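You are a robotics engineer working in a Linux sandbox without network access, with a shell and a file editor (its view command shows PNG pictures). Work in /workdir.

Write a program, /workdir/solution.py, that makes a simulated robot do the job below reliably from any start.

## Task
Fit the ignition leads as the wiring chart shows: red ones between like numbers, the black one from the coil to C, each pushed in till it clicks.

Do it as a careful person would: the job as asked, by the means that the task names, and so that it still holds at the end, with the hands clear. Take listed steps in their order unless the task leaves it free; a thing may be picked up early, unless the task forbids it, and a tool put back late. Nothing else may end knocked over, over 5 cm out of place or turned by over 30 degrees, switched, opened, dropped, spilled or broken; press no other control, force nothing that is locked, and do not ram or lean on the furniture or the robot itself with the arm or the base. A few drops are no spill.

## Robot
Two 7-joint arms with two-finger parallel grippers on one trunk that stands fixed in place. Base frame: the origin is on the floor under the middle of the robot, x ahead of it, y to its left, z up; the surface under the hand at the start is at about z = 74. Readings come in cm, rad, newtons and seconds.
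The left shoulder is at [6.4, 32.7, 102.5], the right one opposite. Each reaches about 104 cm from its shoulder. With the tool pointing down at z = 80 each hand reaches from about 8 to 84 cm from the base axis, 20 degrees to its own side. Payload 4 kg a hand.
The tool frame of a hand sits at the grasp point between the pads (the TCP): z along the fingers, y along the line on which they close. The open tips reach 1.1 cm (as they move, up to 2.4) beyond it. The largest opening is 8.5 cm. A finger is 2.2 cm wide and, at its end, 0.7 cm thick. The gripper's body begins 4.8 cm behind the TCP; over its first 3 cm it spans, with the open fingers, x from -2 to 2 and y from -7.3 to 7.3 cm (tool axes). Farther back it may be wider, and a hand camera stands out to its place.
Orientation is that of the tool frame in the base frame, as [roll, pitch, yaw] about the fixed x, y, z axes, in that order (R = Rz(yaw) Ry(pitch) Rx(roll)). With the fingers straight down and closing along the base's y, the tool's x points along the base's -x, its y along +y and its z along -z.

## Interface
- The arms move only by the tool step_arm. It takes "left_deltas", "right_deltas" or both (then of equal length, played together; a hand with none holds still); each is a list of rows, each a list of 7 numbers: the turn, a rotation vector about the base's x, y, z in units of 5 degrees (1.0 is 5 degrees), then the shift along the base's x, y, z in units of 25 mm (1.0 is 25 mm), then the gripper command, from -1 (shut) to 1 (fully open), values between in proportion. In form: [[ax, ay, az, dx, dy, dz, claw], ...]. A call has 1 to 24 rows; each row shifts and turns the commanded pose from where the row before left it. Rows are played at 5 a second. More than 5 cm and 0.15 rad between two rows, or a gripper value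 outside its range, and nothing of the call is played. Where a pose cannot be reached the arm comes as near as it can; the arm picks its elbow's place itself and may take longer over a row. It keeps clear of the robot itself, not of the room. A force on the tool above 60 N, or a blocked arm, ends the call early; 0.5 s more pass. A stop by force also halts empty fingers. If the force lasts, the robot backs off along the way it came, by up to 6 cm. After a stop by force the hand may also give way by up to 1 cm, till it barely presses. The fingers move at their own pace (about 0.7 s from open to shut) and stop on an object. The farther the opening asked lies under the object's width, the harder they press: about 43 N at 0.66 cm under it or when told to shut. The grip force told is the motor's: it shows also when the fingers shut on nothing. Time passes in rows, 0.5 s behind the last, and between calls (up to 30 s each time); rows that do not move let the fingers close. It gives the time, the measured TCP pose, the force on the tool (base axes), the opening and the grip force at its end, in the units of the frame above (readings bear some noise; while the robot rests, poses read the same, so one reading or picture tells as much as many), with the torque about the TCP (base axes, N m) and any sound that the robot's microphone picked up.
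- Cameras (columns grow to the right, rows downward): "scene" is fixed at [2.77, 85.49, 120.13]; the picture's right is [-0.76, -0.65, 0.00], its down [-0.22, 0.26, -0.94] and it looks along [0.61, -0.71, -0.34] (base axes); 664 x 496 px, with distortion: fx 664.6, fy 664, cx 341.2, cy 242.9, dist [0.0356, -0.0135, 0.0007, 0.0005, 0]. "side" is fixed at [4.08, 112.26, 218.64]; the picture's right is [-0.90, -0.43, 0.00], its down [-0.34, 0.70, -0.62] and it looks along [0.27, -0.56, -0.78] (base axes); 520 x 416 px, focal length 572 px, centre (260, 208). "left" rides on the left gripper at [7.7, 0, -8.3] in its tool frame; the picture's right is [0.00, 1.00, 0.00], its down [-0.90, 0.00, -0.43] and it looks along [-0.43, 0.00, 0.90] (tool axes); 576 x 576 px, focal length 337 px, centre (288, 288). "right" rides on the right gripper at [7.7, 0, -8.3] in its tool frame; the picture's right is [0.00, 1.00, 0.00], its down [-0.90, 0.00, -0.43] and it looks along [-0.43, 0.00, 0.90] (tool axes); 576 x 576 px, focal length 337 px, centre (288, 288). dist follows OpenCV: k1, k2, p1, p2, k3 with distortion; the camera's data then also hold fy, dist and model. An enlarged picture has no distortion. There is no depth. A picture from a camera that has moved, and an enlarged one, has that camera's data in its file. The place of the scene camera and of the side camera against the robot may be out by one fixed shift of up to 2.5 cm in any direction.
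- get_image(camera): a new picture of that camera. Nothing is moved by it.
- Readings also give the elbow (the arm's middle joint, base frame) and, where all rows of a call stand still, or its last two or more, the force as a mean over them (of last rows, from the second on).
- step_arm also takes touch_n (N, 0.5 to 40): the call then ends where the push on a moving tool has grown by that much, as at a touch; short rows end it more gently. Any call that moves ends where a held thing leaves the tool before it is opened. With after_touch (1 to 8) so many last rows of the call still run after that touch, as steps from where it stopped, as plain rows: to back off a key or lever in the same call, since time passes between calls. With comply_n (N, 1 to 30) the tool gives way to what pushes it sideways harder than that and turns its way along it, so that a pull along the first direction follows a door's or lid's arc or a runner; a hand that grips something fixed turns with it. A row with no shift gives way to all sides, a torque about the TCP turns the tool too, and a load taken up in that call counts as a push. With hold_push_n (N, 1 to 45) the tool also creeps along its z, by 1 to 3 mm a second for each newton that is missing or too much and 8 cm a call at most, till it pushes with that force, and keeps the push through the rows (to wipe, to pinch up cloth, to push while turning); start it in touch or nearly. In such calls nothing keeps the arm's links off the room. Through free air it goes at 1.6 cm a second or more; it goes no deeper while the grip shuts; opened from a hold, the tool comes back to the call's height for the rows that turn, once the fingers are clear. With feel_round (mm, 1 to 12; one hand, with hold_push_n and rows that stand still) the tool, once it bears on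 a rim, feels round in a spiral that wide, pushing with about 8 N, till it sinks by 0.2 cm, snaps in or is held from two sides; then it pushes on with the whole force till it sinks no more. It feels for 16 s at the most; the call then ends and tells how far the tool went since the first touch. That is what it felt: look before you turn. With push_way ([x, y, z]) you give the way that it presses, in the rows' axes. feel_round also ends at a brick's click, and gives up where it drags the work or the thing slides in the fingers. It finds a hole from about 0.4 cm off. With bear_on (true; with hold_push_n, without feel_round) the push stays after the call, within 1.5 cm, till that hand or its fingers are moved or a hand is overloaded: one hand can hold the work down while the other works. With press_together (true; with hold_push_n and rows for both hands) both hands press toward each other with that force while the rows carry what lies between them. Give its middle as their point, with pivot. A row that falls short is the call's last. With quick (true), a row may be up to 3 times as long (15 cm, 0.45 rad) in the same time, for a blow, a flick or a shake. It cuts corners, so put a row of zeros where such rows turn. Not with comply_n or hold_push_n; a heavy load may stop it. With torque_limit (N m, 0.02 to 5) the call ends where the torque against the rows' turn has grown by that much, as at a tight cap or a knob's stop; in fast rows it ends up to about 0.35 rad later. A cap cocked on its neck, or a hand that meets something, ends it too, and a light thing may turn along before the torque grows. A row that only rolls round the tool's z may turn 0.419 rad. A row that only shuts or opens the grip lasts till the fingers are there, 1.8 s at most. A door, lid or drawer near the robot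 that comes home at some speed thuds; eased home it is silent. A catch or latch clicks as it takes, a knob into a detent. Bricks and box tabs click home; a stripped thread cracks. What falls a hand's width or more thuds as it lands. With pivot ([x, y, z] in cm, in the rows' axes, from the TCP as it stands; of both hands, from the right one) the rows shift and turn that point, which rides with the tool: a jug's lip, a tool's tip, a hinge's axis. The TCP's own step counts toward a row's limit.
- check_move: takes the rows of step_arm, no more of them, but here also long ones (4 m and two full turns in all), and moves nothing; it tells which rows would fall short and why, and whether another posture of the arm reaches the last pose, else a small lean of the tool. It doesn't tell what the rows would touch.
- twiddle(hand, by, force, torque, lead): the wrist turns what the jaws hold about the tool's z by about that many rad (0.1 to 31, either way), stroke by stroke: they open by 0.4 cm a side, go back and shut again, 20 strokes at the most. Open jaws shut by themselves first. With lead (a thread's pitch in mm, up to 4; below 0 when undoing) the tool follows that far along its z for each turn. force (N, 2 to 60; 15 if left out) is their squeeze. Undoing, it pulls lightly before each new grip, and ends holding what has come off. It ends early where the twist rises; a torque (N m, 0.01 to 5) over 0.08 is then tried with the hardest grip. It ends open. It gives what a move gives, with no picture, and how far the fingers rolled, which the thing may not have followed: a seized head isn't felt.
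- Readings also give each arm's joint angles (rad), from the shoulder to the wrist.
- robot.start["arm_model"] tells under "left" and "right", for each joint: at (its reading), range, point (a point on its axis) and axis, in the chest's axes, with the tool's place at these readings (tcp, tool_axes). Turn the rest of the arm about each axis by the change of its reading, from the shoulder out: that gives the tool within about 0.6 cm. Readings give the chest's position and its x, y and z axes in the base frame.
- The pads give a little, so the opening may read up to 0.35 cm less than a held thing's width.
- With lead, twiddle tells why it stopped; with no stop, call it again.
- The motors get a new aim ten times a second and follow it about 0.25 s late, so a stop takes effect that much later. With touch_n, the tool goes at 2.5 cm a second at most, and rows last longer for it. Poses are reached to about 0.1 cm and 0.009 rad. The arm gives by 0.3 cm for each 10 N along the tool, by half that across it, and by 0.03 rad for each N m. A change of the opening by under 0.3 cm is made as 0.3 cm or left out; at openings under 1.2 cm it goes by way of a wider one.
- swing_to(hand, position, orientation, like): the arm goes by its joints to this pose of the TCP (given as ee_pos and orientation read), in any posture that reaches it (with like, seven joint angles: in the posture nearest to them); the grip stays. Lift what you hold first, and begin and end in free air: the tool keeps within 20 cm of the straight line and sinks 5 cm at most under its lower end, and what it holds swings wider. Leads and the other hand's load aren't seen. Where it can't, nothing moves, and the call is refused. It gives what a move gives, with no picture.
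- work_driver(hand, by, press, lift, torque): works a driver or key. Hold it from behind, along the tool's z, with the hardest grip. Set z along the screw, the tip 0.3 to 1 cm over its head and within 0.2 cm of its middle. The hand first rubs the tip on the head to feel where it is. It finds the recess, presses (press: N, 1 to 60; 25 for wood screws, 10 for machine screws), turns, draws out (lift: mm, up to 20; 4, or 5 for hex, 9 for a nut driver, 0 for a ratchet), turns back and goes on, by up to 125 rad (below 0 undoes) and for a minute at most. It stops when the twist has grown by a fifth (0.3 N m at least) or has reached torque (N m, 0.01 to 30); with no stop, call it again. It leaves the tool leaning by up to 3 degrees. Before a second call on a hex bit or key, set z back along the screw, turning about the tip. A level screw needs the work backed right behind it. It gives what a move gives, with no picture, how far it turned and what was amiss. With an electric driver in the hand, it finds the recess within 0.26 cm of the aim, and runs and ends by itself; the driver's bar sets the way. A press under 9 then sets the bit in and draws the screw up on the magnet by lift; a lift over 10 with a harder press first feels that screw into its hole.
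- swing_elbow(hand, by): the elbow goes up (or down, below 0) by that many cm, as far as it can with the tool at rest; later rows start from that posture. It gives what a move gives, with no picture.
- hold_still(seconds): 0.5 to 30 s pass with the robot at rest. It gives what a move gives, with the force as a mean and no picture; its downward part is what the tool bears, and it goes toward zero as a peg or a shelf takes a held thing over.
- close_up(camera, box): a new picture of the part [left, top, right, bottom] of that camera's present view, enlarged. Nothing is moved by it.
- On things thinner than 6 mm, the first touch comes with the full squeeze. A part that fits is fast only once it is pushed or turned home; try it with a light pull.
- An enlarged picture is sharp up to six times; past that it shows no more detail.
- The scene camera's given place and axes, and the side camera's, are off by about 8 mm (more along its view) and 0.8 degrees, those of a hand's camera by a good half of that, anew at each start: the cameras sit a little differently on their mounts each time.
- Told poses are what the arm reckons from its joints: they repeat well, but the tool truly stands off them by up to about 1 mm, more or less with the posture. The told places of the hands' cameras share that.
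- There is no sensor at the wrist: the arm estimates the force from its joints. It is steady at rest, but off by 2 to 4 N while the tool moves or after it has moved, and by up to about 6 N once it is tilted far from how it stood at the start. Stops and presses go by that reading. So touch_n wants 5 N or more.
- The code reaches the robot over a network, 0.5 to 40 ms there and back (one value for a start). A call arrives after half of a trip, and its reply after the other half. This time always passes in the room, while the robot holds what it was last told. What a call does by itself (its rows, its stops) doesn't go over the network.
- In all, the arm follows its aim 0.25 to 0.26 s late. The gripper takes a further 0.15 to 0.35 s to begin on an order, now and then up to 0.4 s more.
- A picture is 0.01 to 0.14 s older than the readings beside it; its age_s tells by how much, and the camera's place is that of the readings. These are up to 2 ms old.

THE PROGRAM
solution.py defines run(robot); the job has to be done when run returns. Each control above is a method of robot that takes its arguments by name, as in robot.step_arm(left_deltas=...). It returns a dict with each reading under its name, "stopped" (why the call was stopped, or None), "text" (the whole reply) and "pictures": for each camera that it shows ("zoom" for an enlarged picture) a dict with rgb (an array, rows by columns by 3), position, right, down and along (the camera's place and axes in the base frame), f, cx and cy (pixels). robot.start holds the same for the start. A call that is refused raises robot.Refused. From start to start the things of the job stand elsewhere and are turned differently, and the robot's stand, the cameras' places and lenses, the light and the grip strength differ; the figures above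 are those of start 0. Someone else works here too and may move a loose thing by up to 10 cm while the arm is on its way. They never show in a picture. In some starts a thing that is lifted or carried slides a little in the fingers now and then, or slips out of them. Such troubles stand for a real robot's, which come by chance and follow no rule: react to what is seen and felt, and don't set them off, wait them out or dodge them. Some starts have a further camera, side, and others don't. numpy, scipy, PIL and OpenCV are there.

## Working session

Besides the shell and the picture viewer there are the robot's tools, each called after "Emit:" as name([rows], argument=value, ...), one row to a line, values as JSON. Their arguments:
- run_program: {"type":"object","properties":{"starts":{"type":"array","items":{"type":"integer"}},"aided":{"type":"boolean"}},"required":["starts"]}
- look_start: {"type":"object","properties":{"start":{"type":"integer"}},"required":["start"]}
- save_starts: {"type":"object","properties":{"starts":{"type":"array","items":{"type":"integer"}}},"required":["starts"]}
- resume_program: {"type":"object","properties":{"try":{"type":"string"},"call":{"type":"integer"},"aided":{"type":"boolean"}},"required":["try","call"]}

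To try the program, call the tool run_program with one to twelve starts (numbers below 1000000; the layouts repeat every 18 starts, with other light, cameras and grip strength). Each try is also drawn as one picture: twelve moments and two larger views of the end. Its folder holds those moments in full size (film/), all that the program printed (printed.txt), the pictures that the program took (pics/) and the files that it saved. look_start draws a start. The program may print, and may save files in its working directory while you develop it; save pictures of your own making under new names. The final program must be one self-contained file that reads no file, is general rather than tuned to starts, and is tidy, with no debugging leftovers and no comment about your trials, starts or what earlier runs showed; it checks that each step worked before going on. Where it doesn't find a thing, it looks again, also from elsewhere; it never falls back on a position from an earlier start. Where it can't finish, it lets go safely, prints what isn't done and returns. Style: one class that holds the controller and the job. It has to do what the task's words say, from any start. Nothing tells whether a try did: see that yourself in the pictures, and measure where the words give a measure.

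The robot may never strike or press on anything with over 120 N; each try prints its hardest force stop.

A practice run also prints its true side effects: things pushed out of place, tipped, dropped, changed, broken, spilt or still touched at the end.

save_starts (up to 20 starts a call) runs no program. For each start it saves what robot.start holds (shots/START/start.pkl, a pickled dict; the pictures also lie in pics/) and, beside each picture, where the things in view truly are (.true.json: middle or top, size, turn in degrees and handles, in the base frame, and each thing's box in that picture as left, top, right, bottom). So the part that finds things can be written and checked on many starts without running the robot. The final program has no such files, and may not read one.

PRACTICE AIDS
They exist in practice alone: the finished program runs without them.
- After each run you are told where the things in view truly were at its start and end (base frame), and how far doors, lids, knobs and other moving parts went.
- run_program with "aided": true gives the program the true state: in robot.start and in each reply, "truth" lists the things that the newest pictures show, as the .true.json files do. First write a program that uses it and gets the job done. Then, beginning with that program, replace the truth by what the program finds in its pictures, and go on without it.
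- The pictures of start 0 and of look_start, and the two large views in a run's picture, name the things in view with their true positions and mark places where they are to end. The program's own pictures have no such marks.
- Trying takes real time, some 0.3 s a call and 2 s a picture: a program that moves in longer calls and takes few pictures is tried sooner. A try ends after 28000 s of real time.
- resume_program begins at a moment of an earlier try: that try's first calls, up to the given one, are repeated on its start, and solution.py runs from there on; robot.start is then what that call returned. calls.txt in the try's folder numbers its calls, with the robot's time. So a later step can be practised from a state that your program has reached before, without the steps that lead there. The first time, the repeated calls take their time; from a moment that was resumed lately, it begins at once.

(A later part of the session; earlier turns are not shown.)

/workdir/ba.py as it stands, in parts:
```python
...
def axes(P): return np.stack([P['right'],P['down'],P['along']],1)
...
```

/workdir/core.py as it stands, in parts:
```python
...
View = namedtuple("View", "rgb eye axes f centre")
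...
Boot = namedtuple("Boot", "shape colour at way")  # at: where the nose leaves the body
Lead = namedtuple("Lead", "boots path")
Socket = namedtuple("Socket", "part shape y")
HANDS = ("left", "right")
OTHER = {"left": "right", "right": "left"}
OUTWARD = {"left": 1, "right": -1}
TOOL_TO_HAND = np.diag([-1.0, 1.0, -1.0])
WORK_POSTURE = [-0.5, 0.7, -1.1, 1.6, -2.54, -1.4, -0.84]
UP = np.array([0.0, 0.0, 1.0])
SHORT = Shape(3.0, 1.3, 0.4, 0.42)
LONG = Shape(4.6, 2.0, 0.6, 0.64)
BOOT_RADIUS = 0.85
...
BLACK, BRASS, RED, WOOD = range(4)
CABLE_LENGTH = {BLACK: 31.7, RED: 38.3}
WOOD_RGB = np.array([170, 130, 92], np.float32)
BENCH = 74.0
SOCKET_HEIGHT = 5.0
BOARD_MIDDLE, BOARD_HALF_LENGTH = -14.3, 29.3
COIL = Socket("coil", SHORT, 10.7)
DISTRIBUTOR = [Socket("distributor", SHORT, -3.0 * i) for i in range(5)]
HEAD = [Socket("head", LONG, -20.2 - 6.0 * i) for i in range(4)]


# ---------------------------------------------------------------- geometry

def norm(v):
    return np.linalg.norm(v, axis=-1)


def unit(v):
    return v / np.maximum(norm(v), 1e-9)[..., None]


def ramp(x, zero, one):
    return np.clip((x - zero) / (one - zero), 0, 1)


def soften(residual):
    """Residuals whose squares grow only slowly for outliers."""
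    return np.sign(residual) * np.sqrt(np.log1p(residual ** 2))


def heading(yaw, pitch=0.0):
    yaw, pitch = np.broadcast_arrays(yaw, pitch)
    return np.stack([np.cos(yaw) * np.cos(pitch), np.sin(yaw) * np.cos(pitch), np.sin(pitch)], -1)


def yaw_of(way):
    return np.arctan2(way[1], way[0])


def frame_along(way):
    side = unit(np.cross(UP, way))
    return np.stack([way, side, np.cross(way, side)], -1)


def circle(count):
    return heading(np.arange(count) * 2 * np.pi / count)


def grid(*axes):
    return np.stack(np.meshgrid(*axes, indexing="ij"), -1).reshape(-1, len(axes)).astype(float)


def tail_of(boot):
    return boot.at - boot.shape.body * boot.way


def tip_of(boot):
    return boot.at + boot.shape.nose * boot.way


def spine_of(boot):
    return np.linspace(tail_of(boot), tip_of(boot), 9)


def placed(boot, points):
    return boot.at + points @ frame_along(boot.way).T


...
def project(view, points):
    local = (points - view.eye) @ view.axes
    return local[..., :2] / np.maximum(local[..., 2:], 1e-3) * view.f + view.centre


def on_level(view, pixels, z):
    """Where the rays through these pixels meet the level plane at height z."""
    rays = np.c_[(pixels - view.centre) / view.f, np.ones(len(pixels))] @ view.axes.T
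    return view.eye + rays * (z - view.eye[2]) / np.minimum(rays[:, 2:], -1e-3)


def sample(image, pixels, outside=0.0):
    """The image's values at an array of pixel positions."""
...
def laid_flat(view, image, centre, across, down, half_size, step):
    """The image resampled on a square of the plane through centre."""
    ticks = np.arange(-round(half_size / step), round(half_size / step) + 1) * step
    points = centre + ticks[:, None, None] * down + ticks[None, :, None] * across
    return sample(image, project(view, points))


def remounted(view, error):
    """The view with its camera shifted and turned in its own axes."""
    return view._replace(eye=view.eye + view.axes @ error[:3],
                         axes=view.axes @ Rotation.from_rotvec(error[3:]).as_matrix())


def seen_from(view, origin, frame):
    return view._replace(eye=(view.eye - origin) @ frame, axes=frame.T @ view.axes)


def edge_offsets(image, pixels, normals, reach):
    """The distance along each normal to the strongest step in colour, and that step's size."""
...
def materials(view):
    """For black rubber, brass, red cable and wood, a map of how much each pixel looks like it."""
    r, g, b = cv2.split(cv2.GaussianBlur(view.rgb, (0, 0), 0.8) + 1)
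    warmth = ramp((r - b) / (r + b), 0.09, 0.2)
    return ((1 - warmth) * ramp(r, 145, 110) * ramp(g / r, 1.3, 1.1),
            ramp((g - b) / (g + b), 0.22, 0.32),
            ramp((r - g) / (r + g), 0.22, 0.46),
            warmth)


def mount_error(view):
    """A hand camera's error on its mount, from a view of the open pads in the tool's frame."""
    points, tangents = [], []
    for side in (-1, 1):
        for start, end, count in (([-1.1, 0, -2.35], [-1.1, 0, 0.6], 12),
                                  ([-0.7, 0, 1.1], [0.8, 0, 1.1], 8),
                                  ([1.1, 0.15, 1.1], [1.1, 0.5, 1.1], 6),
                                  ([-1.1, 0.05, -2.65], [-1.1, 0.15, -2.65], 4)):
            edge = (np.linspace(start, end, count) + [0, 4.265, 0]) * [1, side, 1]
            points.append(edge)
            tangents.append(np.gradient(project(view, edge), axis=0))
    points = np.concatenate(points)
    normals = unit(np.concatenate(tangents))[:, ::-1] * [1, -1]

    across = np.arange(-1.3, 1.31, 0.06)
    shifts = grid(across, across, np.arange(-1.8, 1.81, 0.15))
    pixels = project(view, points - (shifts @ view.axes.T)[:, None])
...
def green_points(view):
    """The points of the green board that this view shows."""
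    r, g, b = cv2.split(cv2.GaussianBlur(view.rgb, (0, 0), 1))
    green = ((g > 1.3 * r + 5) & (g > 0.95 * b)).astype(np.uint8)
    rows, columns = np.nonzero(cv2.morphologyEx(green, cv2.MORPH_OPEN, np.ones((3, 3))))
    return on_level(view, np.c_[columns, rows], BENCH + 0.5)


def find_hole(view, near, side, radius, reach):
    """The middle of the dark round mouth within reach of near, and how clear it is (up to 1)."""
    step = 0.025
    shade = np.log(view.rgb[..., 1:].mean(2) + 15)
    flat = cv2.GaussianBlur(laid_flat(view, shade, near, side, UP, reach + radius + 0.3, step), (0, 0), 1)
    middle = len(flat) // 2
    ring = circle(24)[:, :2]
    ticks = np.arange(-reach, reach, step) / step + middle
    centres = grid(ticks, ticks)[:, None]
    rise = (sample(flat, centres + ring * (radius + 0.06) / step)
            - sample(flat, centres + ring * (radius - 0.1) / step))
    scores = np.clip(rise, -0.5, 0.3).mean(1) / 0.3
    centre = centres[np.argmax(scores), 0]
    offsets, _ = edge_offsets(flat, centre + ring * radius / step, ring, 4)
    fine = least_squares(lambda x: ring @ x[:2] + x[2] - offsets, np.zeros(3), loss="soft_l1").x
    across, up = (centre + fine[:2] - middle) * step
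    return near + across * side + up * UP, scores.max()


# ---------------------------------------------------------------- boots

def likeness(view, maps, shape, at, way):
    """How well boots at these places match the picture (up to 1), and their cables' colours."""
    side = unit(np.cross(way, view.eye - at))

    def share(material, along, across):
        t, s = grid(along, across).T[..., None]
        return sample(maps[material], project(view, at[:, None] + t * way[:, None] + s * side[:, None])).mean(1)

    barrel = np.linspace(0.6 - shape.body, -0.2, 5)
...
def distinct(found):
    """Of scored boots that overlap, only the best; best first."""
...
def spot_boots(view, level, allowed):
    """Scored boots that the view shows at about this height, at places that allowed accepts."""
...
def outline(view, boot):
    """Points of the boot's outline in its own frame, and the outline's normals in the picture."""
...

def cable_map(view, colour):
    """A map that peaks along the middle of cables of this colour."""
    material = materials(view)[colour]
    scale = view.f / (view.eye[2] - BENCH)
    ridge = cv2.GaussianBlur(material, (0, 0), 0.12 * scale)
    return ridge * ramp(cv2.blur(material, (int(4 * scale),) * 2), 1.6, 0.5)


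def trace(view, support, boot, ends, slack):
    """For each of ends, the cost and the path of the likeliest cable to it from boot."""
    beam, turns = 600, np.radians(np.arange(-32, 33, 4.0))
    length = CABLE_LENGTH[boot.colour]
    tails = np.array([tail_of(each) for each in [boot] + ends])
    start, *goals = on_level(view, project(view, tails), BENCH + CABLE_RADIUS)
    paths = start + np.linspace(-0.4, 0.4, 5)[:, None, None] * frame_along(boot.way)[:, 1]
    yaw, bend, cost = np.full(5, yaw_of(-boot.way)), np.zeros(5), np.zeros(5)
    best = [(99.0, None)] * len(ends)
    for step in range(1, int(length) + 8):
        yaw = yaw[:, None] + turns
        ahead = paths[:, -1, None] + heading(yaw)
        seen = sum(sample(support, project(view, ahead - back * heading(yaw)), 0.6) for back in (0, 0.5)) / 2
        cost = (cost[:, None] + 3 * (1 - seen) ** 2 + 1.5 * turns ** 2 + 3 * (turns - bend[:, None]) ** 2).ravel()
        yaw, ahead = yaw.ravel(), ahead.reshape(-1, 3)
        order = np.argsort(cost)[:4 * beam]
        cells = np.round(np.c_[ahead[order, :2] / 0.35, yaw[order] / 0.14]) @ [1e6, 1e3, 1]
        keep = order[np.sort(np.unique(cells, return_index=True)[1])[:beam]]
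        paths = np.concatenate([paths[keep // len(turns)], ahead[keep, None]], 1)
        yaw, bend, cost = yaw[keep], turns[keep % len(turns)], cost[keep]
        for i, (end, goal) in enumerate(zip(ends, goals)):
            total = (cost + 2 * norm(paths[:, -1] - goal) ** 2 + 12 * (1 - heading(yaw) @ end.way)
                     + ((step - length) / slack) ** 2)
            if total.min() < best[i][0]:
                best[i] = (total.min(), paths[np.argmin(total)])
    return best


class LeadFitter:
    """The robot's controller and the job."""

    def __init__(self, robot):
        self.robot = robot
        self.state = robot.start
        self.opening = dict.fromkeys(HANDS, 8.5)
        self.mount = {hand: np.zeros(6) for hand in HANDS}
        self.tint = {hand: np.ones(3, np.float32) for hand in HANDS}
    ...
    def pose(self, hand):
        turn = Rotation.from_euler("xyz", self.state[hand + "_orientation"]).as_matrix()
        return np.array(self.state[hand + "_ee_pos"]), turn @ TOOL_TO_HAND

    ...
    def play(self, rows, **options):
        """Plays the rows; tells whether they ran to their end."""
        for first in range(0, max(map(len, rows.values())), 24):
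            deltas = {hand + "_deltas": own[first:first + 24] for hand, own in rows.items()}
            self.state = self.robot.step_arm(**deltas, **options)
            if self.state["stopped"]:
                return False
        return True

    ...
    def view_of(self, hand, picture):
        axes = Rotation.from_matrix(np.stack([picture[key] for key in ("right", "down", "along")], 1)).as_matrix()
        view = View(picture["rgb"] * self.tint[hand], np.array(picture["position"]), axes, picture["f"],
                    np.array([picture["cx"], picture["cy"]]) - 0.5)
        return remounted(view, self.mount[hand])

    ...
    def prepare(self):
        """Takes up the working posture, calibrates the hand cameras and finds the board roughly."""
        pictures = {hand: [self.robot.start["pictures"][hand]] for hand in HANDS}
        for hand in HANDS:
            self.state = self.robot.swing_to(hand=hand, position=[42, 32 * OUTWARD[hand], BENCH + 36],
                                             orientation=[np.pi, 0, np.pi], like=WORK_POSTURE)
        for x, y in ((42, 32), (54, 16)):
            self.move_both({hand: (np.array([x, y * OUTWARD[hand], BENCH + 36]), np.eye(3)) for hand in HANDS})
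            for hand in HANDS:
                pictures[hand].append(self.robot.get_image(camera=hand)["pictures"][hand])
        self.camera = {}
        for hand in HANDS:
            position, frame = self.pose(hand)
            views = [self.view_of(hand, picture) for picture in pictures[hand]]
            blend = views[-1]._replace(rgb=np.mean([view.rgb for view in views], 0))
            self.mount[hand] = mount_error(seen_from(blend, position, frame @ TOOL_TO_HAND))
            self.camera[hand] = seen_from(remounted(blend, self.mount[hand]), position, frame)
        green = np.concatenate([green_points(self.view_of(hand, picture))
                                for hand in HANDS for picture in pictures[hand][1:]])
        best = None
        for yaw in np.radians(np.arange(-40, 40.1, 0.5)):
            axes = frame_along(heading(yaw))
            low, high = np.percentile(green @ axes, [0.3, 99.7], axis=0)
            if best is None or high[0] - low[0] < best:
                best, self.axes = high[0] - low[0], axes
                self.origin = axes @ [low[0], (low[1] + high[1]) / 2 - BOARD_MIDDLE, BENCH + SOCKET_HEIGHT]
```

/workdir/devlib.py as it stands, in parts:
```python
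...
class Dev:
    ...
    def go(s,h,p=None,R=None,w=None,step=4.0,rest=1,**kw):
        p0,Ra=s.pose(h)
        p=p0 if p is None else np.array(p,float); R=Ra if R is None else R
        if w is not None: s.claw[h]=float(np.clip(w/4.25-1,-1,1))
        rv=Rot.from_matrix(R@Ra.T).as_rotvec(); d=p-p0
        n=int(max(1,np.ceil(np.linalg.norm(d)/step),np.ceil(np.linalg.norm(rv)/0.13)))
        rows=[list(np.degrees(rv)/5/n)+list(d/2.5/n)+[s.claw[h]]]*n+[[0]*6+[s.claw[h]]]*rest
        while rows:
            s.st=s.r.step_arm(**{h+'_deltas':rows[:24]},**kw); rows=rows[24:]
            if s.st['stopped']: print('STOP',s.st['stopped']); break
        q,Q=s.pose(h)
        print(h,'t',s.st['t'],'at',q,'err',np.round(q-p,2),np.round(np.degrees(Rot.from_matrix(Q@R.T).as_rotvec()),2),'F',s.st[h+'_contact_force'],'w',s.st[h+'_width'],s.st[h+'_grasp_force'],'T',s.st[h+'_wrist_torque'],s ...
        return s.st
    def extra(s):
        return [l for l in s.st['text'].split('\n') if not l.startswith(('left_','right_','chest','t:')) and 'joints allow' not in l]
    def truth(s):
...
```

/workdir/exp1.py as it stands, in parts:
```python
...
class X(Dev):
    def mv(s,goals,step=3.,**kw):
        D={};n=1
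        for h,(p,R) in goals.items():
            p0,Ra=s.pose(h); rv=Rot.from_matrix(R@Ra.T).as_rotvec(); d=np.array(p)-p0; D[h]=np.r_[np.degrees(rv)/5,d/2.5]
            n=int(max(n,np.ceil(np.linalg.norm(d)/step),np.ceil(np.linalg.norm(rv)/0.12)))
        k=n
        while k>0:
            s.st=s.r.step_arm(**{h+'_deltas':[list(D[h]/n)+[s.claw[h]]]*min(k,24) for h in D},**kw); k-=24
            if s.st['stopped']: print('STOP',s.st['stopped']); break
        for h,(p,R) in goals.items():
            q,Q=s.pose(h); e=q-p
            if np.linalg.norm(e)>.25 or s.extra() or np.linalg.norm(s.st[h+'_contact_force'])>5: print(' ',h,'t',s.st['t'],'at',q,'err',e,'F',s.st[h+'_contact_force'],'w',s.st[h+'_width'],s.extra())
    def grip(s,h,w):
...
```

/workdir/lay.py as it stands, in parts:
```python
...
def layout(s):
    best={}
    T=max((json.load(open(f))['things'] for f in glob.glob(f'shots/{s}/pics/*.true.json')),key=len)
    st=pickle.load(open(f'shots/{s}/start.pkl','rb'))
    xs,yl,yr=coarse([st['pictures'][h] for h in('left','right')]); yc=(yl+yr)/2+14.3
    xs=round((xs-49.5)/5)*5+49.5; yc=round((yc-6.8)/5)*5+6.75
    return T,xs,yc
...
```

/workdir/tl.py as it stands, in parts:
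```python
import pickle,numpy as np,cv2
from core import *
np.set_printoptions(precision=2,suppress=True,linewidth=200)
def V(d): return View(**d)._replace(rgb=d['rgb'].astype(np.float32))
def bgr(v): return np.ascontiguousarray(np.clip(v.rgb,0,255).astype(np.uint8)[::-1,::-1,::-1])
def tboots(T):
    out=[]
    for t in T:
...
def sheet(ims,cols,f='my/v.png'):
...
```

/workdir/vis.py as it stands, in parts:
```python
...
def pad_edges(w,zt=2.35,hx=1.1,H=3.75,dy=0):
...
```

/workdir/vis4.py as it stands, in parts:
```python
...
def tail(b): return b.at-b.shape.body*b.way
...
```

View /workdir/my/v.png

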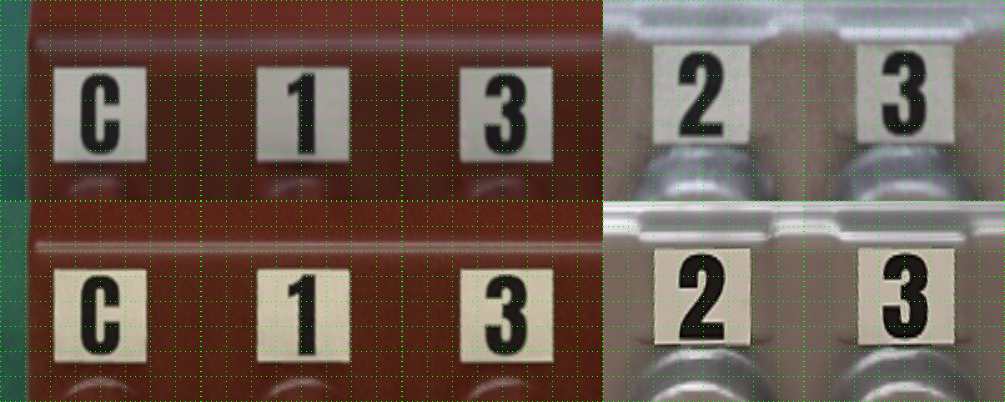

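```bash
cd /workdir && python3 - <<'E'
from tl import *
C=pickle.load(open('my/cals.pkl','rb'))
k=[1,1,1,57,57,57]
for s in(2,5,9,10,16,17):
    D=pickle.load(open(f'runs/010_start{s}/d.pkl','rb')); C1=pickle.load(open(f'my/cal{s}.pkl','rb'))
    for h in HANDS: print(s,h,D['mount'][h]*k,C1[h]*k,C[s,h]*k if (s,h) in C else '')
ims=[]
for s in(5,10):
    st=pickle.load(open(f'shots/{s}/start.pkl','rb')); D=pickle.load(open(f'runs/010_start{s}/d.pkl','rb'))
    class R: start=st
    f=LeadFitter(R); f.mount=D['mount']; p,F=f.pose('right'); v=seen_from(f.view_of('right',st['pictures']['right']),p,F@TOOL_TO_HAND); print(v.f,v.centre,st['right_width'])
    import vis
    X=vis.pad_edges(8.53,1.1)[0]; im=cv2.resize((255*(v.rgb/255)**.6).astype(np.uint8)[...,::-1],None,fx=3,fy=3,interpolation=cv2.INTER_CUBIC)
    for q in project(v,X): cv2.circle(im,tuple(np.round((q+.5)*3-.5).astype(int)),1,(0,255,0),-1)
    ims+=[im[950:1500,260:590],im[950:1500,1140:1470]]
sheet(ims,4)
E
```

```text
2 left [-0.15  0.2  -0.08 -0.2  -0.11 -0.39] [-0.12  0.21 -0.1  -0.18 -0.29 -0.2 ] [-0.16  0.2  -0.1  -0.27 -0.17 -0.32]
2 right [ 0.07 -0.02 -0.47 -0.11 -0.04 -0.01] [ 0.09  0.02 -0.51  0.05 -0.13  0.01] [ 0.02  0.01 -0.5  -0.07  0.14 -0.19]
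5 left [-0.07 -0.04  0.37 -0.03  0.03  0.15] [-0.06 -0.01  0.33  0.08 -0.09  0.26] [-0.06  0.    0.32  0.15 -0.07  0.24]
5 right [ 0.09  0.38  0.37 -0.14  0.18  0.05] [ 0.16  0.43  0.33  0.02 -0.05  0.23] [ 0.09  0.42  0.33 -0.    0.21  0.02]
9 left [0.1  0.1  0.4  0.04 0.01 0.16] [ 0.04  0.04  0.42 -0.2   0.18  0.  ] 
9 right [ 0.7  -0.7   1.18 -0.    0.14 -0.06] [ 0.73 -0.7   1.21  0.01  0.05  0.09] 
10 left [ 0.07  0.1   0.56 -0.2   0.04 -0.32] [ 0.12  0.09  0.57 -0.12 -0.16 -0.24] 
10 right [ 0.21  0.    0.68 -0.05 -0.09 -0.22] [ 0.24 -0.01  0.65  0.07 -0.15 -0.14] 
16 left [-0.1   0.52  0.6   0.06 -0.21 -0.16] [-0.08  0.52  0.65  0.08 -0.19 -0.13] 
16 right [ 0.12  0.32 -0.42 -0.03  0.26  0.07] [ 0.08  0.34 -0.41 -0.03  0.3   0.  ] 
17 left [-0.11  0.1   1.17 -0.03 -0.1  -0.33] [-0.13  0.11  1.16  0.05 -0.09 -0.38] 
17 right [ 0.53 -0.44  0.06  0.08 -0.38 -0.53] [ 0.49 -0.47  0.03 -0.02 -0.32 -0.51] 
336.8 [287.5 287.5] 8.51
336.8 [287.5 287.5] 8.52
```

View /workdir/my/v.png

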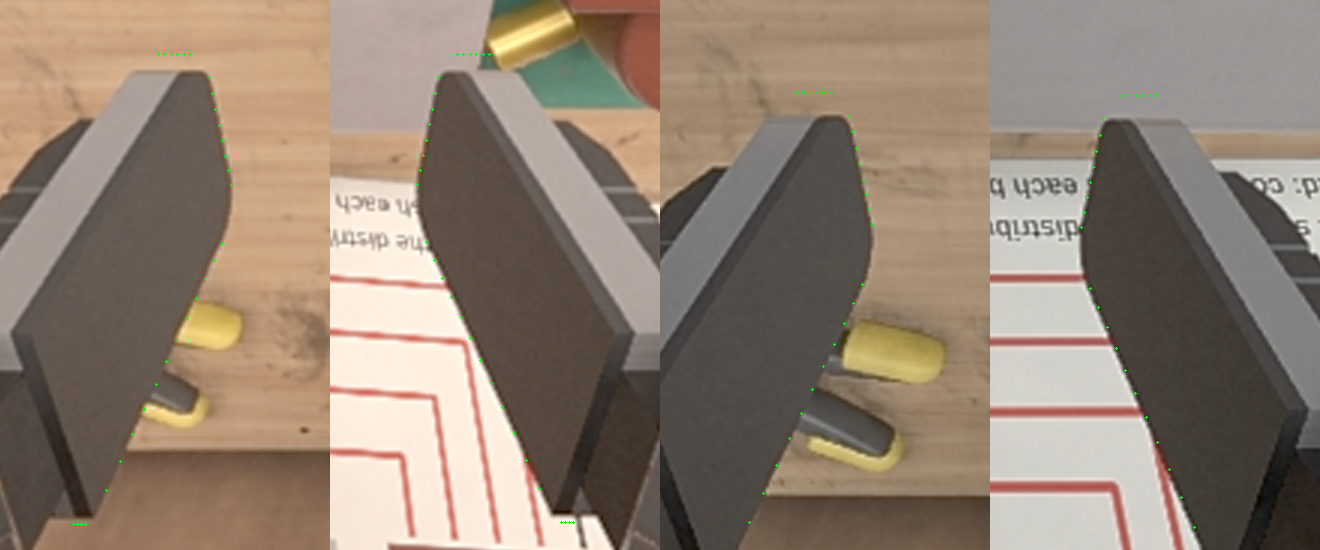

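```bash
cd /workdir && python3 - <<'E'
s=open('core.py').read()
s=s[:s.index('class LeadFitter')]
s=s.replace('''        for start, end, count in (([-1.1, 0, -2.35], [-1.1, 0, 0.6], 12),
                                  ([-0.7, 0, 1.1], [0.8, 0, 1.1], 8),
                                  ([1.1, 0.15, 1.1], [1.1, 0.5, 1.1], 6),
                                  ([-1.1, 0.05, -2.65], [-1.1, 0.15, -2.65], 4)):
''','''        for start, end, count in (([-1.1, 0, -2.35], [-1.1, 0, 0.5], 16), ([-0.6, 0, 1.1], [0.6, 0, 1.1], 10)):
''')
a=s.index('def find_hole'); b=s.index('# ---------------------------------------------------------------- boots')
s=s[:a]+'''def find_hole(view, near, side, radius, reach):
    """The middle of a dark round mouth within reach (across, up) of near, and how clear it is."""
    step = 0.025
    shade = np.log(view.rgb[..., 1:].mean(2) + 15)
    flat = cv2.GaussianBlur(laid_flat(view, shade, near, side, UP, max(reach) + radius + 0.3, step), (0, 0), 1)
    middle = len(flat) // 2
    ring = circle(24)[:, :2]
    centres = middle + grid(*(np.arange(-limit, limit, 0.04) for limit in reach))[:, None] / step
    rise = (sample(flat, centres + ring * (radius + 0.06) / step)
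            - sample(flat, centres + ring * (radius - 0.1) / step))
    scores = np.clip(rise, -0.5, 0.3).mean(1) / 0.3
    centre = centres[np.argmax(scores), 0]
    offsets, _ = edge_offsets(flat, centre + ring * radius / step, ring, 4)
    fine = least_squares(lambda x: ring @ x[:2] + x[2] - offsets, np.zeros(3), loss="soft_l1").x
    across, up = (centre + fine[:2] - middle) * step
    return near + across * side + up * UP, scores.max()


def label_of(view, hole, axes, part):
    """The label above a socket, upright, with a margin round it."""
    behind, above, size = LABELS[part]
    return laid_flat(view, view.rgb[..., 1], hole + axes @ [behind, 0, above], -axes[:, 1], -UP, 0.65 * size, size / 40)


def label_match(one, other):
    return cv2.matchTemplate(one, other[9:-9, 12:-12], cv2.TM_CCOEFF_NORMED).max()


'''+s[b:]
s=s.replace('''HEAD = [Socket("head", LONG, -20.2 - 6.0 * i) for i in range(4)]
''','''HEAD = [Socket("head", LONG, -20.2 - 6.0 * i) for i in range(4)]
LABELS = {"distributor": (1.6, 2.13, 1.86), "head": (0.7, 2.5, 1.94)}  # behind, above, size

GRIP_BEHIND = {SHORT: 1.5, LONG: 1.9}  # the grasp point, from the boot's front shoulder
GRIP_ABOVE = 1.8  # and from its axis
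PICK_OPENING = 2.7
RELEASE_OPENING = 2.05
HANDS_APART = 17.5
CARRY_HEIGHT = 7.0  # of the grasp point over the sockets
HARDEST_PUSH = 52.0
''')
s=s.replace('return on_level(view, np.c_[columns, rows], BENCH + 0.5)','return on_level(view, np.c_[columns, rows], BENCH + 0.8)')
s=s.replace('''    return ((1 - warmth) * ramp(r, 145, 110) * ramp(g / r, 1.3, 1.1),
''','''    light = np.median(np.append(r[warmth == 1][::50], WOOD_RGB[0]))
    return ((1 - warmth) * ramp(r / light, 0.85, 0.65) * ramp(g / r, 1.3, 1.1),
''')
s+='''def smooth(path):
    """The path with about five points to the cm."""
    ticks = np.linspace(0, len(path) - 1, 5 * len(path))
    dense = np.stack([np.interp(ticks, np.arange(len(path)), values) for values in path.T], 1)
    return gaussian_filter1d(dense, 2, axis=0, mode="nearest")


def points_of(lead):
    return np.concatenate([spine_of(lead.boots[0])[::-1], lead.path, spine_of(lead.boots[1])])


def strain(one, other):
    """How far two boots lie from where the ends of one resting lead would."""
    apart = (tail_of(one) - tail_of(other)) @ frame_along(unit(one.way + other.way + 1e-6))
    return 3 * np.log1p((norm(apart - [0, 11.2, 0]) / 1.5) ** 2 + (norm(one.way - other.way) / 0.2) ** 2)


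def shading(views, lead, point):
    """The cable's least brightness near the point, against its usual one there.

    A cable is hidden and shaded where something crosses over it. Where that can't be seen the
    result lies between the two cases.
    """
    distance = norm(lead.path - point)
    dips = []
    if lead.boots[0].colour == RED and distance.min() < 0.9:
        for view in views:
            colours = sample(view.rgb, project(view, lead.path), np.nan)
            glow = colours[:, 0] - colours[:, 1]
            dips.append(glow[distance < 2.5].min() / np.percentile(glow[distance < 4], 70))
    dips = [dip for dip in dips if np.isfinite(dip)]
    return np.mean(dips) if dips else 0.75


'''
open('core_a.py','w').write(s)
open('core.py','w').write(s)
E
cat > t_over.py <<'E'
from tl import *
from lay import layout
import time
for s in(2,5,9,10,16,17):
    D=pickle.load(open(f'runs/010_start{s}/d.pkl','rb')); _,xs,yc=layout(s); B=tboots(D['truth']); W=[];F=[]; t0=time.time()
    for d in D['wide']:
        v=V(d); G=grid(np.arange(xs-28,xs-2,.5),np.arange(yc-55,yc+25,.5),[74.]); v=v._replace(rgb=v.rgb*(WOOD_RGB/np.nanmedian(sample(v.rgb,project(v,G),np.nan),0))); W.append(v)
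        F+=spot_boots(v,74.85,lambda X:(X[:,0]>xs-36)&(X[:,0]<xs+18)&((X[:,0]<xs+1)|(abs(X[:,1]-yc+14.3)>29.5)))
    F=distinct(F); print(s,np.array([f[0] for f in F[:12]]),'%.1f'%(time.time()-t0))
    M=[min((f[1] for f in F),key=lambda f:norm(f.at-b.at)) for b in B]; L=[]
    for k in range(5):
        a,b=M[2*k:2*k+2]; r=[trace(v,cable_map(v,a.colour),a,[b],1.5)[0] for v in W]; L.append([Lead((a,b),smooth(x[1])) if x[0]<15 else None for x in r]); print('  ',np.array([x[0] for x in r]),end='')
    print()
    for i,j in combinations(range(5),2):
      for k in(0,1):
        A,C=L[i][k],L[j][k]
        if A is None or C is None: continue
        P=points_of(A); d=cdist(P[:,:2],points_of(C)[:,:2]).min(1)
        while d.min()<.4:
            p=P[np.argmin(d)]; print('    ',i,j,'view',k,p[:2],'%.2f'%d.min(),'%.2f %.2f'%(shading([W[k]],A,p),shading([W[k]],C,p))); d[norm(P-p)<4]=9
E
python3 t_over.py
```

```text
2 [1.   1.   0.98 0.98 0.98 0.95 0.95 0.94 0.92 0.91 0.15] 1.3
   [ 2.35 99.  ]   [1.96 1.25]   [1.88 1.55]   [6.95 1.79]   [99.    1.68]
     1 2 view 0 [27.38 -4.63] 0.07 0.54 0.61
     1 2 view 1 [27.21 -4.73] 0.06 0.52 0.89
5 [0.99 0.93 0.92 0.88 0.88 0.87 0.85 0.8  0.72 0.64 0.17] 0.7
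   [ 4.79 99.  ]   [2.17 1.85]   [1.68 2.9 ]   [99.    2.18]   [99.    1.52]
     1 2 view 0 [35.15 -0.51] 0.08 0.73 0.97
     1 2 view 1 [35.   -0.12] 0.04 0.65 0.83
9 [1.   1.   1.   0.99 0.98 0.95 0.94 0.94 0.89 0.84 0.22 0.19] 1.1
   [ 2.92 99.  ]   [ 2.52 99.  ]   [1.76 1.7 ]   [99.    2.27]   [99.    2.39]
     3 4 view 1 [ 30.41 -26.56] 0.05 0.62 0.95
10 [1.   0.98 0.98 0.97 0.97 0.96 0.96 0.93 0.88 0.87 0.19 0.18] 0.6
   [ 2.97 99.  ]   [ 1.68 99.  ]   [1.72 1.32]   [1.63 1.83]   [99.    1.45]
     2 3 view 0 [42.66 -7.25] 0.07 0.79 0.67
     2 3 view 0 [28.88 -8.61] 0.09 0.53 0.96
     2 3 view 0 [27.12 -4.44] 0.17 0.70 0.95
     2 3 view 1 [29.68 -8.81] 0.02 0.59 0.94
     2 3 view 1 [42.5  -6.75] 0.10 0.91 0.59
     2 3 view 1 [27.3  -3.46] 0.31 0.73 0.73
16 [1.   1.   1.   0.99 0.99 0.98 0.97 0.97 0.92 0.9  0.16 0.15] 0.8
   [ 2.36 99.  ]   [ 1.81 11.51]   [3.97 2.69]   [8.97 1.91]   [99.    1.45]
     2 3 view 0 [ 43.45 -16.65] 0.05 0.87 0.94
     2 3 view 0 [ 40.41 -20.04] 0.09 0.51 0.53
     2 3 view 0 [ 42.35 -24.8 ] 0.14 0.75 0.75
     2 3 view 0 [ 47.37 -15.51] 0.19 0.91 0.71
     2 3 view 1 [ 42.53 -18.03] 0.01 0.30 0.28
     2 3 view 1 [ 47.77 -15.82] 0.05 0.63 0.66
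     2 3 view 1 [ 45.38 -27.06] 0.08 0.71 0.96
17 [1.   1.   1.   1.   1.   1.   0.98 0.98 0.91 0.89 0.25 0.24] 0.6
   [ 3.89 99.  ]   [ 2.39 99.  ]   [2.23 2.  ]   [99.    1.59]   [99.    2.18]
     1 2 view 0 [28.   11.84] 0.10 0.95 0.77
     1 2 view 0 [34.93 14.26] 0.10 0.95 0.77
```

```bash
cd /workdir && python3 - <<'E'
s=open('core_a.py').read()
a=s.index('def cable_map'); b=s.index('def trace')
s=s[:a]+'''def cable_map(view, colour):
    """A map that is about 1 along the middle of cables of this colour."""
    material = materials(view)[colour]
    scale = view.f / (view.eye[2] - BENCH)
    if colour == BLACK:
        ridge = cv2.GaussianBlur(material, (0, 0), 0.12 * scale)
        return ridge * ramp(cv2.blur(material, (int(4 * scale),) * 2), 1.6, 0.5)
    glow = cv2.GaussianBlur(material * (view.rgb[..., 0] - view.rgb[..., 1]), (0, 0), 0.06 * scale)
    return glow / np.maximum(cv2.dilate(glow, np.ones((int(2 * scale),) * 2)), 70)


'''+s[b:]
s=s.replace('np.arange(-32, 33, 4.0)','np.arange(-33, 34, 3.0)').replace('ahead[order, :2] / 0.35, yaw[order] / 0.14','ahead[order, :2] / 0.2, yaw[order] / 0.09').replace('beam, turns = 600','beam, turns = 900')
open('core_a.py','w').write(s); open('core.py','w').write(s)
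E
cat >> t_over.py <<'E'
    if s==16:
        ims=[]
        for k in(0,1):
            c=np.array([47,-22,74.33]); im=np.clip(laid_flat(W[k],W[k].rgb,c,np.array([0,-1.,0]),np.array([-1.,0,0]),10,.04)[...,::-1],0,255).astype(np.uint8).copy()
            for i,col in((2,(0,255,0)),(3,(255,0,0))):
                if L[i][k]: cv2.polylines(im,[np.round((c-L[i][k].path)[:,1::-1]/.04+250).astype(np.int32)],False,col,1)
            ims.append(im)
        sheet(ims,2)
E
python3 t_over.py
```

```text
2 [1.   1.   0.98 0.98 0.98 0.95 0.95 0.94 0.92 0.91 0.15] 1.3
   [ 1.83 99.  ]   [2.78 2.32]   [2.29 2.27]   [7.44 1.9 ]   [99.    2.51]
     1 2 view 0 [26.94 -4.5 ] 0.10 0.53 0.83
     1 2 view 1 [27.22 -4.57] 0.08 0.53 0.80
5 [0.99 0.93 0.92 0.88 0.88 0.87 0.85 0.8  0.72 0.64 0.17] 0.7
   [ 4.2 99. ]   [2.28 2.01]   [1.56 2.49]   [99.   2.3]   [99.    1.63]
     1 2 view 0 [34.89 -0.57] 0.03 0.68 0.98
     1 2 view 1 [35.19  0.03] 0.05 0.63 0.97
9 [1.   1.   1.   0.99 0.98 0.95 0.94 0.94 0.89 0.84 0.22 0.19] 1.1
   [ 2.43 99.  ]   [ 2.51 99.  ]   [1.66 1.69]   [99.    2.93]   [99.    2.46]
     3 4 view 1 [ 30.49 -26.54] 0.08 0.65 0.93
10 [1.   0.98 0.98 0.97 0.97 0.96 0.96 0.93 0.88 0.87 0.19 0.18] 0.6
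   [ 3.12 99.  ]   [ 1.74 99.  ]   [2.61 2.  ]   [2.25 1.74]   [99.    1.24]
     2 3 view 0 [27.16 -4.15] 0.01 0.80 0.97
     2 3 view 0 [28.77 -8.44] 0.03 0.52 0.95
     2 3 view 0 [42.55 -7.43] 0.09 0.86 0.66
     2 3 view 1 [30.03 -8.83] 0.05 0.75 0.98
     2 3 view 1 [27.42 -3.33] 0.07 0.71 0.93
     2 3 view 1 [42.75 -6.7 ] 0.08 0.94 0.61
16 [1.   1.   1.   0.99 0.99 0.98 0.97 0.97 0.92 0.9  0.16 0.15] 0.8
   [ 2.32 99.  ]   [ 1.76 12.6 ]   [5.16 2.61]   [10.34  2.24]   [99.    1.74]
     2 3 view 0 [ 47.56 -15.7 ] 0.02 0.93 0.69
     2 3 view 0 [ 41.62 -24.15] 0.02 0.75 0.75
     2 3 view 0 [ 40.41 -19.56] 0.09 0.82 0.63
     2 3 view 0 [ 43.22 -16.66] 0.10 0.93 0.97
     2 3 view 1 [ 44.89 -26.84] 0.05 0.73 0.96
17 [1.   1.   1.   1.   1.   1.   0.98 0.98 0.91 0.89 0.25 0.24] 0.6
   [ 2.95 99.  ]   [ 2.22 99.  ]   [2.52 2.77]   [99.    1.91]   [99.  2.]
     1 2 view 0 [35.45 14.31] 0.05 0.96 0.78
     1 2 view 0 [28.09 11.85] 0.09 0.98 0.75
```

View /workdir/my/v.png

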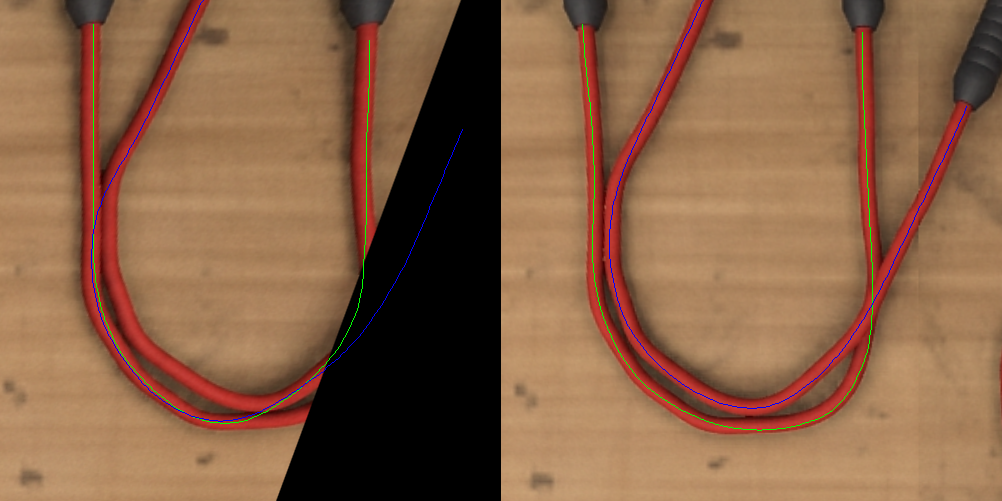

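```bash
cd /workdir && python3 - <<'E'
s=open('core_a.py').read()
s=s[:s.index('def shading')]
s=s.replace('Lead = namedtuple("Lead", "boots path")','Lead = namedtuple("Lead", "boots sockets path glow")  # sockets: known once one end is in')
s+='''def shading(lead, point):
    """The cable's least brightness near the point, against its usual one there.

    A cable is shaded where another crosses over it. Where that can't be seen, the result lies
    between the two cases.
    """
    distance = norm(lead.path - point)
    if lead.boots[0].colour != RED or distance.min() > 0.9:
        return 0.85
    return lead.glow[distance < 2.5].min() / max(np.percentile(lead.glow[distance < 4], 70), 1)


def lies_under(lead, other):
    """How clearly the other lead lies across this one, from 0 to 1 for each crossing."""
    points = points_of(lead)
    gaps = cdist(points[:, :2], points_of(other)[:, :2]).min(1)
    total = 0.0
    while gaps.min() < 0.3:
        point = points[np.argmin(gaps)]
        total += ramp(shading(other, point) - shading(lead, point), -0.05, 0.2)
        gaps[norm(points - point) < 4] = np.inf
    return total


def crowding(boot, cables, plugs=()):
    """How much the cables' points and the plugged boots are in the way of taking it (0 to 1 each)."""
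    frame = frame_along(heading(yaw_of(boot.way)))
    centre = boot.at - GRIP_BEHIND[boot.shape] * boot.way

    def nearness(points, along, across):
        offsets = abs((np.reshape(points, (-1, 3)) - centre) @ frame[:, :2]) - [along, across]
        return ramp(offsets.max(1).min(initial=9), 1.0, 0)

    return nearness(cables, 1.3, 1.9) + nearness([spine_of(plug) for plug in plugs], 1.6, 4.8)


class LeadFitter:
    """The robot's controller and the job."""

    def __init__(self, robot):
        self.robot = robot
        self.state = robot.start
        self.opening = dict.fromkeys(HANDS, 8.5)
        self.held = {}  # for each hand that holds a boot, that boot in the hand's frame
        self.clicked = False
        self.mount = {hand: np.zeros(6) for hand in HANDS}
        self.tint = {hand: np.ones(3, np.float32) for hand in HANDS}
        self.camera = {}
        self.origin, self.axes = None, np.eye(3)
        self.wiring = []
        self.seated = set()
        self.leads = []
        self.fitted_paths = {}

    # ------------------------------------------------------------ arms

    def pose(self, hand):
        turn = Rotation.from_euler("xyz", self.state[hand + "_orientation"]).as_matrix()
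        return np.array(self.state[hand + "_ee_pos"]), turn @ TOOL_TO_HAND

    def force(self, hand):
        return np.array(self.state[hand + "_contact_force"])

    def reaches(self, hand, point, margin=0.0):
        shoulder = np.array([6.4, 32.7 * OUTWARD[hand]])
        return 24.5 + margin < norm(point[:2] - shoulder) < 70.5 - margin

    def row(self, hand, shift=(0, 0, 0), turn=(0, 0, 0)):
        return np.r_[np.degrees(turn) / 5, np.divide(shift, 2.5), self.opening[hand] / 4.25 - 1].tolist()

    def rows(self, goals, stride):
        """The rows that take the hands straight to their goals, at most stride cm at a time."""
        ways = {}
        for hand, (position, frame) in goals.items():
            here, turned = self.pose(hand)
            ways[hand] = position - here, Rotation.from_matrix(frame @ turned.T).as_rotvec()
        count = 1 + int(max(max(norm(shift) / stride, norm(turn) / 0.12) for shift, turn in ways.values()))
        return {hand: [self.row(hand, shift / count, turn / count)] * count for hand, (shift, turn) in ways.items()}

    def play(self, rows, **options):
        """Plays the rows, and notes clicks and boots that have left the fingers."""
        for first in range(0, max(map(len, rows.values())), 24):
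            deltas = {hand + "_deltas": own[first:first + 24] for hand, own in rows.items()}
            self.state = self.robot.step_arm(**deltas, **options)
            sounds = [line for line in self.state["text"].splitlines() if line.startswith("heard")]
            self.clicked |= any("snap" in line or "click" in line for line in sounds)
            self.held = {hand: boot for hand, boot in self.held.items() if self.state[hand + "_width"] > 0.3}
            if self.state["stopped"] or "out of reach" in self.state["text"]:
                break

    def move_both(self, goals, stride=3.5, **options):
        """Moves the hands to their goals; tells whether they got there."""
        for _ in range(1 if options else 2):
            self.play(self.rows(goals, stride), **options)
            if all(norm(self.pose(hand)[0] - position) < 0.5 and abs(self.pose(hand)[1] - frame).max() < 0.06
                   for hand, (position, frame) in goals.items()):
                return True
            if max(norm(self.force(hand)) for hand in goals) > 20:
                break
        return False

    def move(self, hand, position, frame=None, stride=3.5, **options):
        return self.move_both({hand: (position, self.pose(hand)[1] if frame is None else frame)}, stride, **options)

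    def rise(self, hands, height, stride=3.5):
        """Raises those of the hands that are lower than this height over the sockets."""
        goals = {}
        for hand in hands:
            position, frame = self.pose(hand)
            if position[2] < self.origin[2] + height - 0.5:
                goals[hand] = np.r_[position[:2], self.origin[2] + height], frame
        return not goals or self.move_both(goals, stride)

    def set_opening(self, hand, width):
        self.opening[hand] = width
        self.play({hand: [self.row(hand)] * 3})

    def make_room(self, hand, point):
        """Takes the other hand out of the way of this one's work at the point."""
        other = OTHER[hand]
        position, frame = self.pose(other)
        missing = (HANDS_APART if other in self.held else 25) - (position[1] - point[1]) * OUTWARD[other]
        if missing > 0.5:
            self.rise([other], CARRY_HEIGHT if other in self.held else 14)
            position = self.pose(other)[0] + [0, missing * OUTWARD[other], 0]
            self.move(other, position, frame if other in self.held else self.axes)

    # ------------------------------------------------------------ cameras

    def view_of(self, hand, picture):
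        axes = Rotation.from_matrix(np.stack([picture[key] for key in ("right", "down", "along")], 1)).as_matrix()
        view = View(picture["rgb"] * self.tint[hand], np.array(picture["position"]), axes, picture["f"],
                    np.array([picture["cx"], picture["cy"]]) - 0.5)
        return remounted(view, self.mount[hand])

    def look(self, hand, box):
        return self.view_of(hand, self.robot.close_up(camera=hand, box=box)["pictures"]["zoom"])

    def look_wide(self, hand):
        """The camera's whole view, at twice its usual detail."""
        tiles = [[self.look(hand, [u, v, u + 288, v + 288]) for u in (0, 288)] for v in (0, 288)]
        return tiles[0][0]._replace(rgb=np.vstack([np.hstack([tile.rgb for tile in row]) for row in tiles]))

    def look_at(self, hand, point, radius):
        """An enlarged view of what lies within radius of the point."""
        position, frame = self.pose(hand)
        camera, point = remounted(self.camera[hand], self.mount[hand]), (point - position) @ frame
        size = int(np.clip(2 * radius * camera.f / ((point - camera.eye) @ camera.axes[:, 2]), 64, 576))
        left, top = np.clip(project(camera, point) - size / 2, 0, 576 - size).astype(int).tolist()
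        return self.look(hand, [left, top, left + size, top + size])

    def balanced(self, hand, view):
        """Sets the camera's colours by the bench's wood, and gives the view in them."""
        bench = self.origin + grid(np.arange(-26, -2), np.arange(-55, 25), [-SOCKET_HEIGHT]) @ self.axes.T
        gain = WOOD_RGB / np.nanmedian(sample(view.rgb, project(view, bench), np.nan), 0)
        self.tint[hand] = self.tint[hand] * gain
        return view._replace(rgb=view.rgb * gain)

    # ------------------------------------------------------------ finding the board

    def at_board(self, x, y, z=0.0):
        return self.origin + self.axes @ [x, y, z]

    def in_board(self, points):
        return (points - self.origin) @ self.axes

    def rest_level(self):
        """The height of the axis of a boot that lies on the bench."""
        return self.origin[2] - SOCKET_HEIGHT + BOOT_RADIUS

    def find_board(self):
        """Takes up the working posture, calibrates the hand cameras and finds the board roughly."""
        for hand in HANDS:
            self.state = self.robot.swing_to(hand=hand, position=[42, 32 * OUTWARD[hand], BENCH + 36],
                                             orientation=[np.pi, 0, np.pi], like=WORK_POSTURE)
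        pictures = {hand: [] for hand in HANDS}
        for places in (((42, 32), (54, 16), (48, 24)), ((58, 36), (36, 14))):
            for x, y in places:
                self.move_both({hand: (np.array([x, y * OUTWARD[hand], BENCH + 36]), np.eye(3)) for hand in HANDS})
                for hand in HANDS:
                    pictures[hand].append(self.robot.get_image(camera=hand)["pictures"][hand])
            for hand in HANDS:
                self.mount[hand] = np.zeros(6)
                views = [self.view_of(hand, picture) for picture in pictures[hand]]
                blend = views[-1]._replace(rgb=np.mean([view.rgb for view in views], 0))
                self.camera[hand] = seen_from(blend, *self.pose(hand))
                self.mount[hand] = mount_error(seen_from(self.camera[hand], np.zeros(3), TOOL_TO_HAND))
            green = np.concatenate([green_points(self.view_of(hand, picture))
                                    for hand in HANDS for picture in pictures[hand]])
            if len(green) > 500:
                self.axes = min((frame_along(heading(yaw)) for yaw in np.radians(np.arange(-40, 40.1, 0.5))),
                                key=lambda axes: np.ptp(np.percentile(green @ axes[:, 0], [0.3, 99.7])))
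                low, high = np.percentile(green @ self.axes, [0.3, 99.7], axis=0)
                if abs(high[1] - low[1] - 2 * BOARD_HALF_LENGTH) < 3:
                    self.origin = self.axes @ [low[0], (low[1] + high[1]) / 2 - BOARD_MIDDLE, BENCH + SOCKET_HEIGHT]
                    return
        raise RuntimeError("the engine board was not found")

    def measure_sockets(self):
        """Places the board exactly from its sockets' mouths, and reads their labels."""
        sights, labels = [], {}
        for count, (back, height) in enumerate(((12, 28), (5.5, 14), (8.5, 20)), 1):
            groups = {"left": DISTRIBUTOR, "right": HEAD}
            middles = {hand: np.mean([socket.y for socket in group]) for hand, group in groups.items()}
            self.move_both({hand: (self.at_board(-back, y, height), self.axes) for hand, y in middles.items()})
            for hand, group in groups.items():
                view = self.look_at(hand, self.at_board(0, middles[hand]), 4 + group[0].y - middles[hand])
                for socket in group:
                    hole, clarity = find_hole(view, self.at_board(0, socket.y), self.axes[:, 1],
                                              socket.shape.hole_radius, (1.3, 2.2))
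                    if clarity > 0.7:
                        sights.append((hand, self.pose(hand), socket, unit(hole - view.eye) @ view.axes))
                        labels[socket] = label_of(view, hole, self.axes, socket.part)
            if count > 1 and len(labels) == len(DISTRIBUTOR + HEAD) and self.read_labels(labels):
                self.fit_board(sights)
                return
        raise RuntimeError("the sockets and their labels could not be made out")

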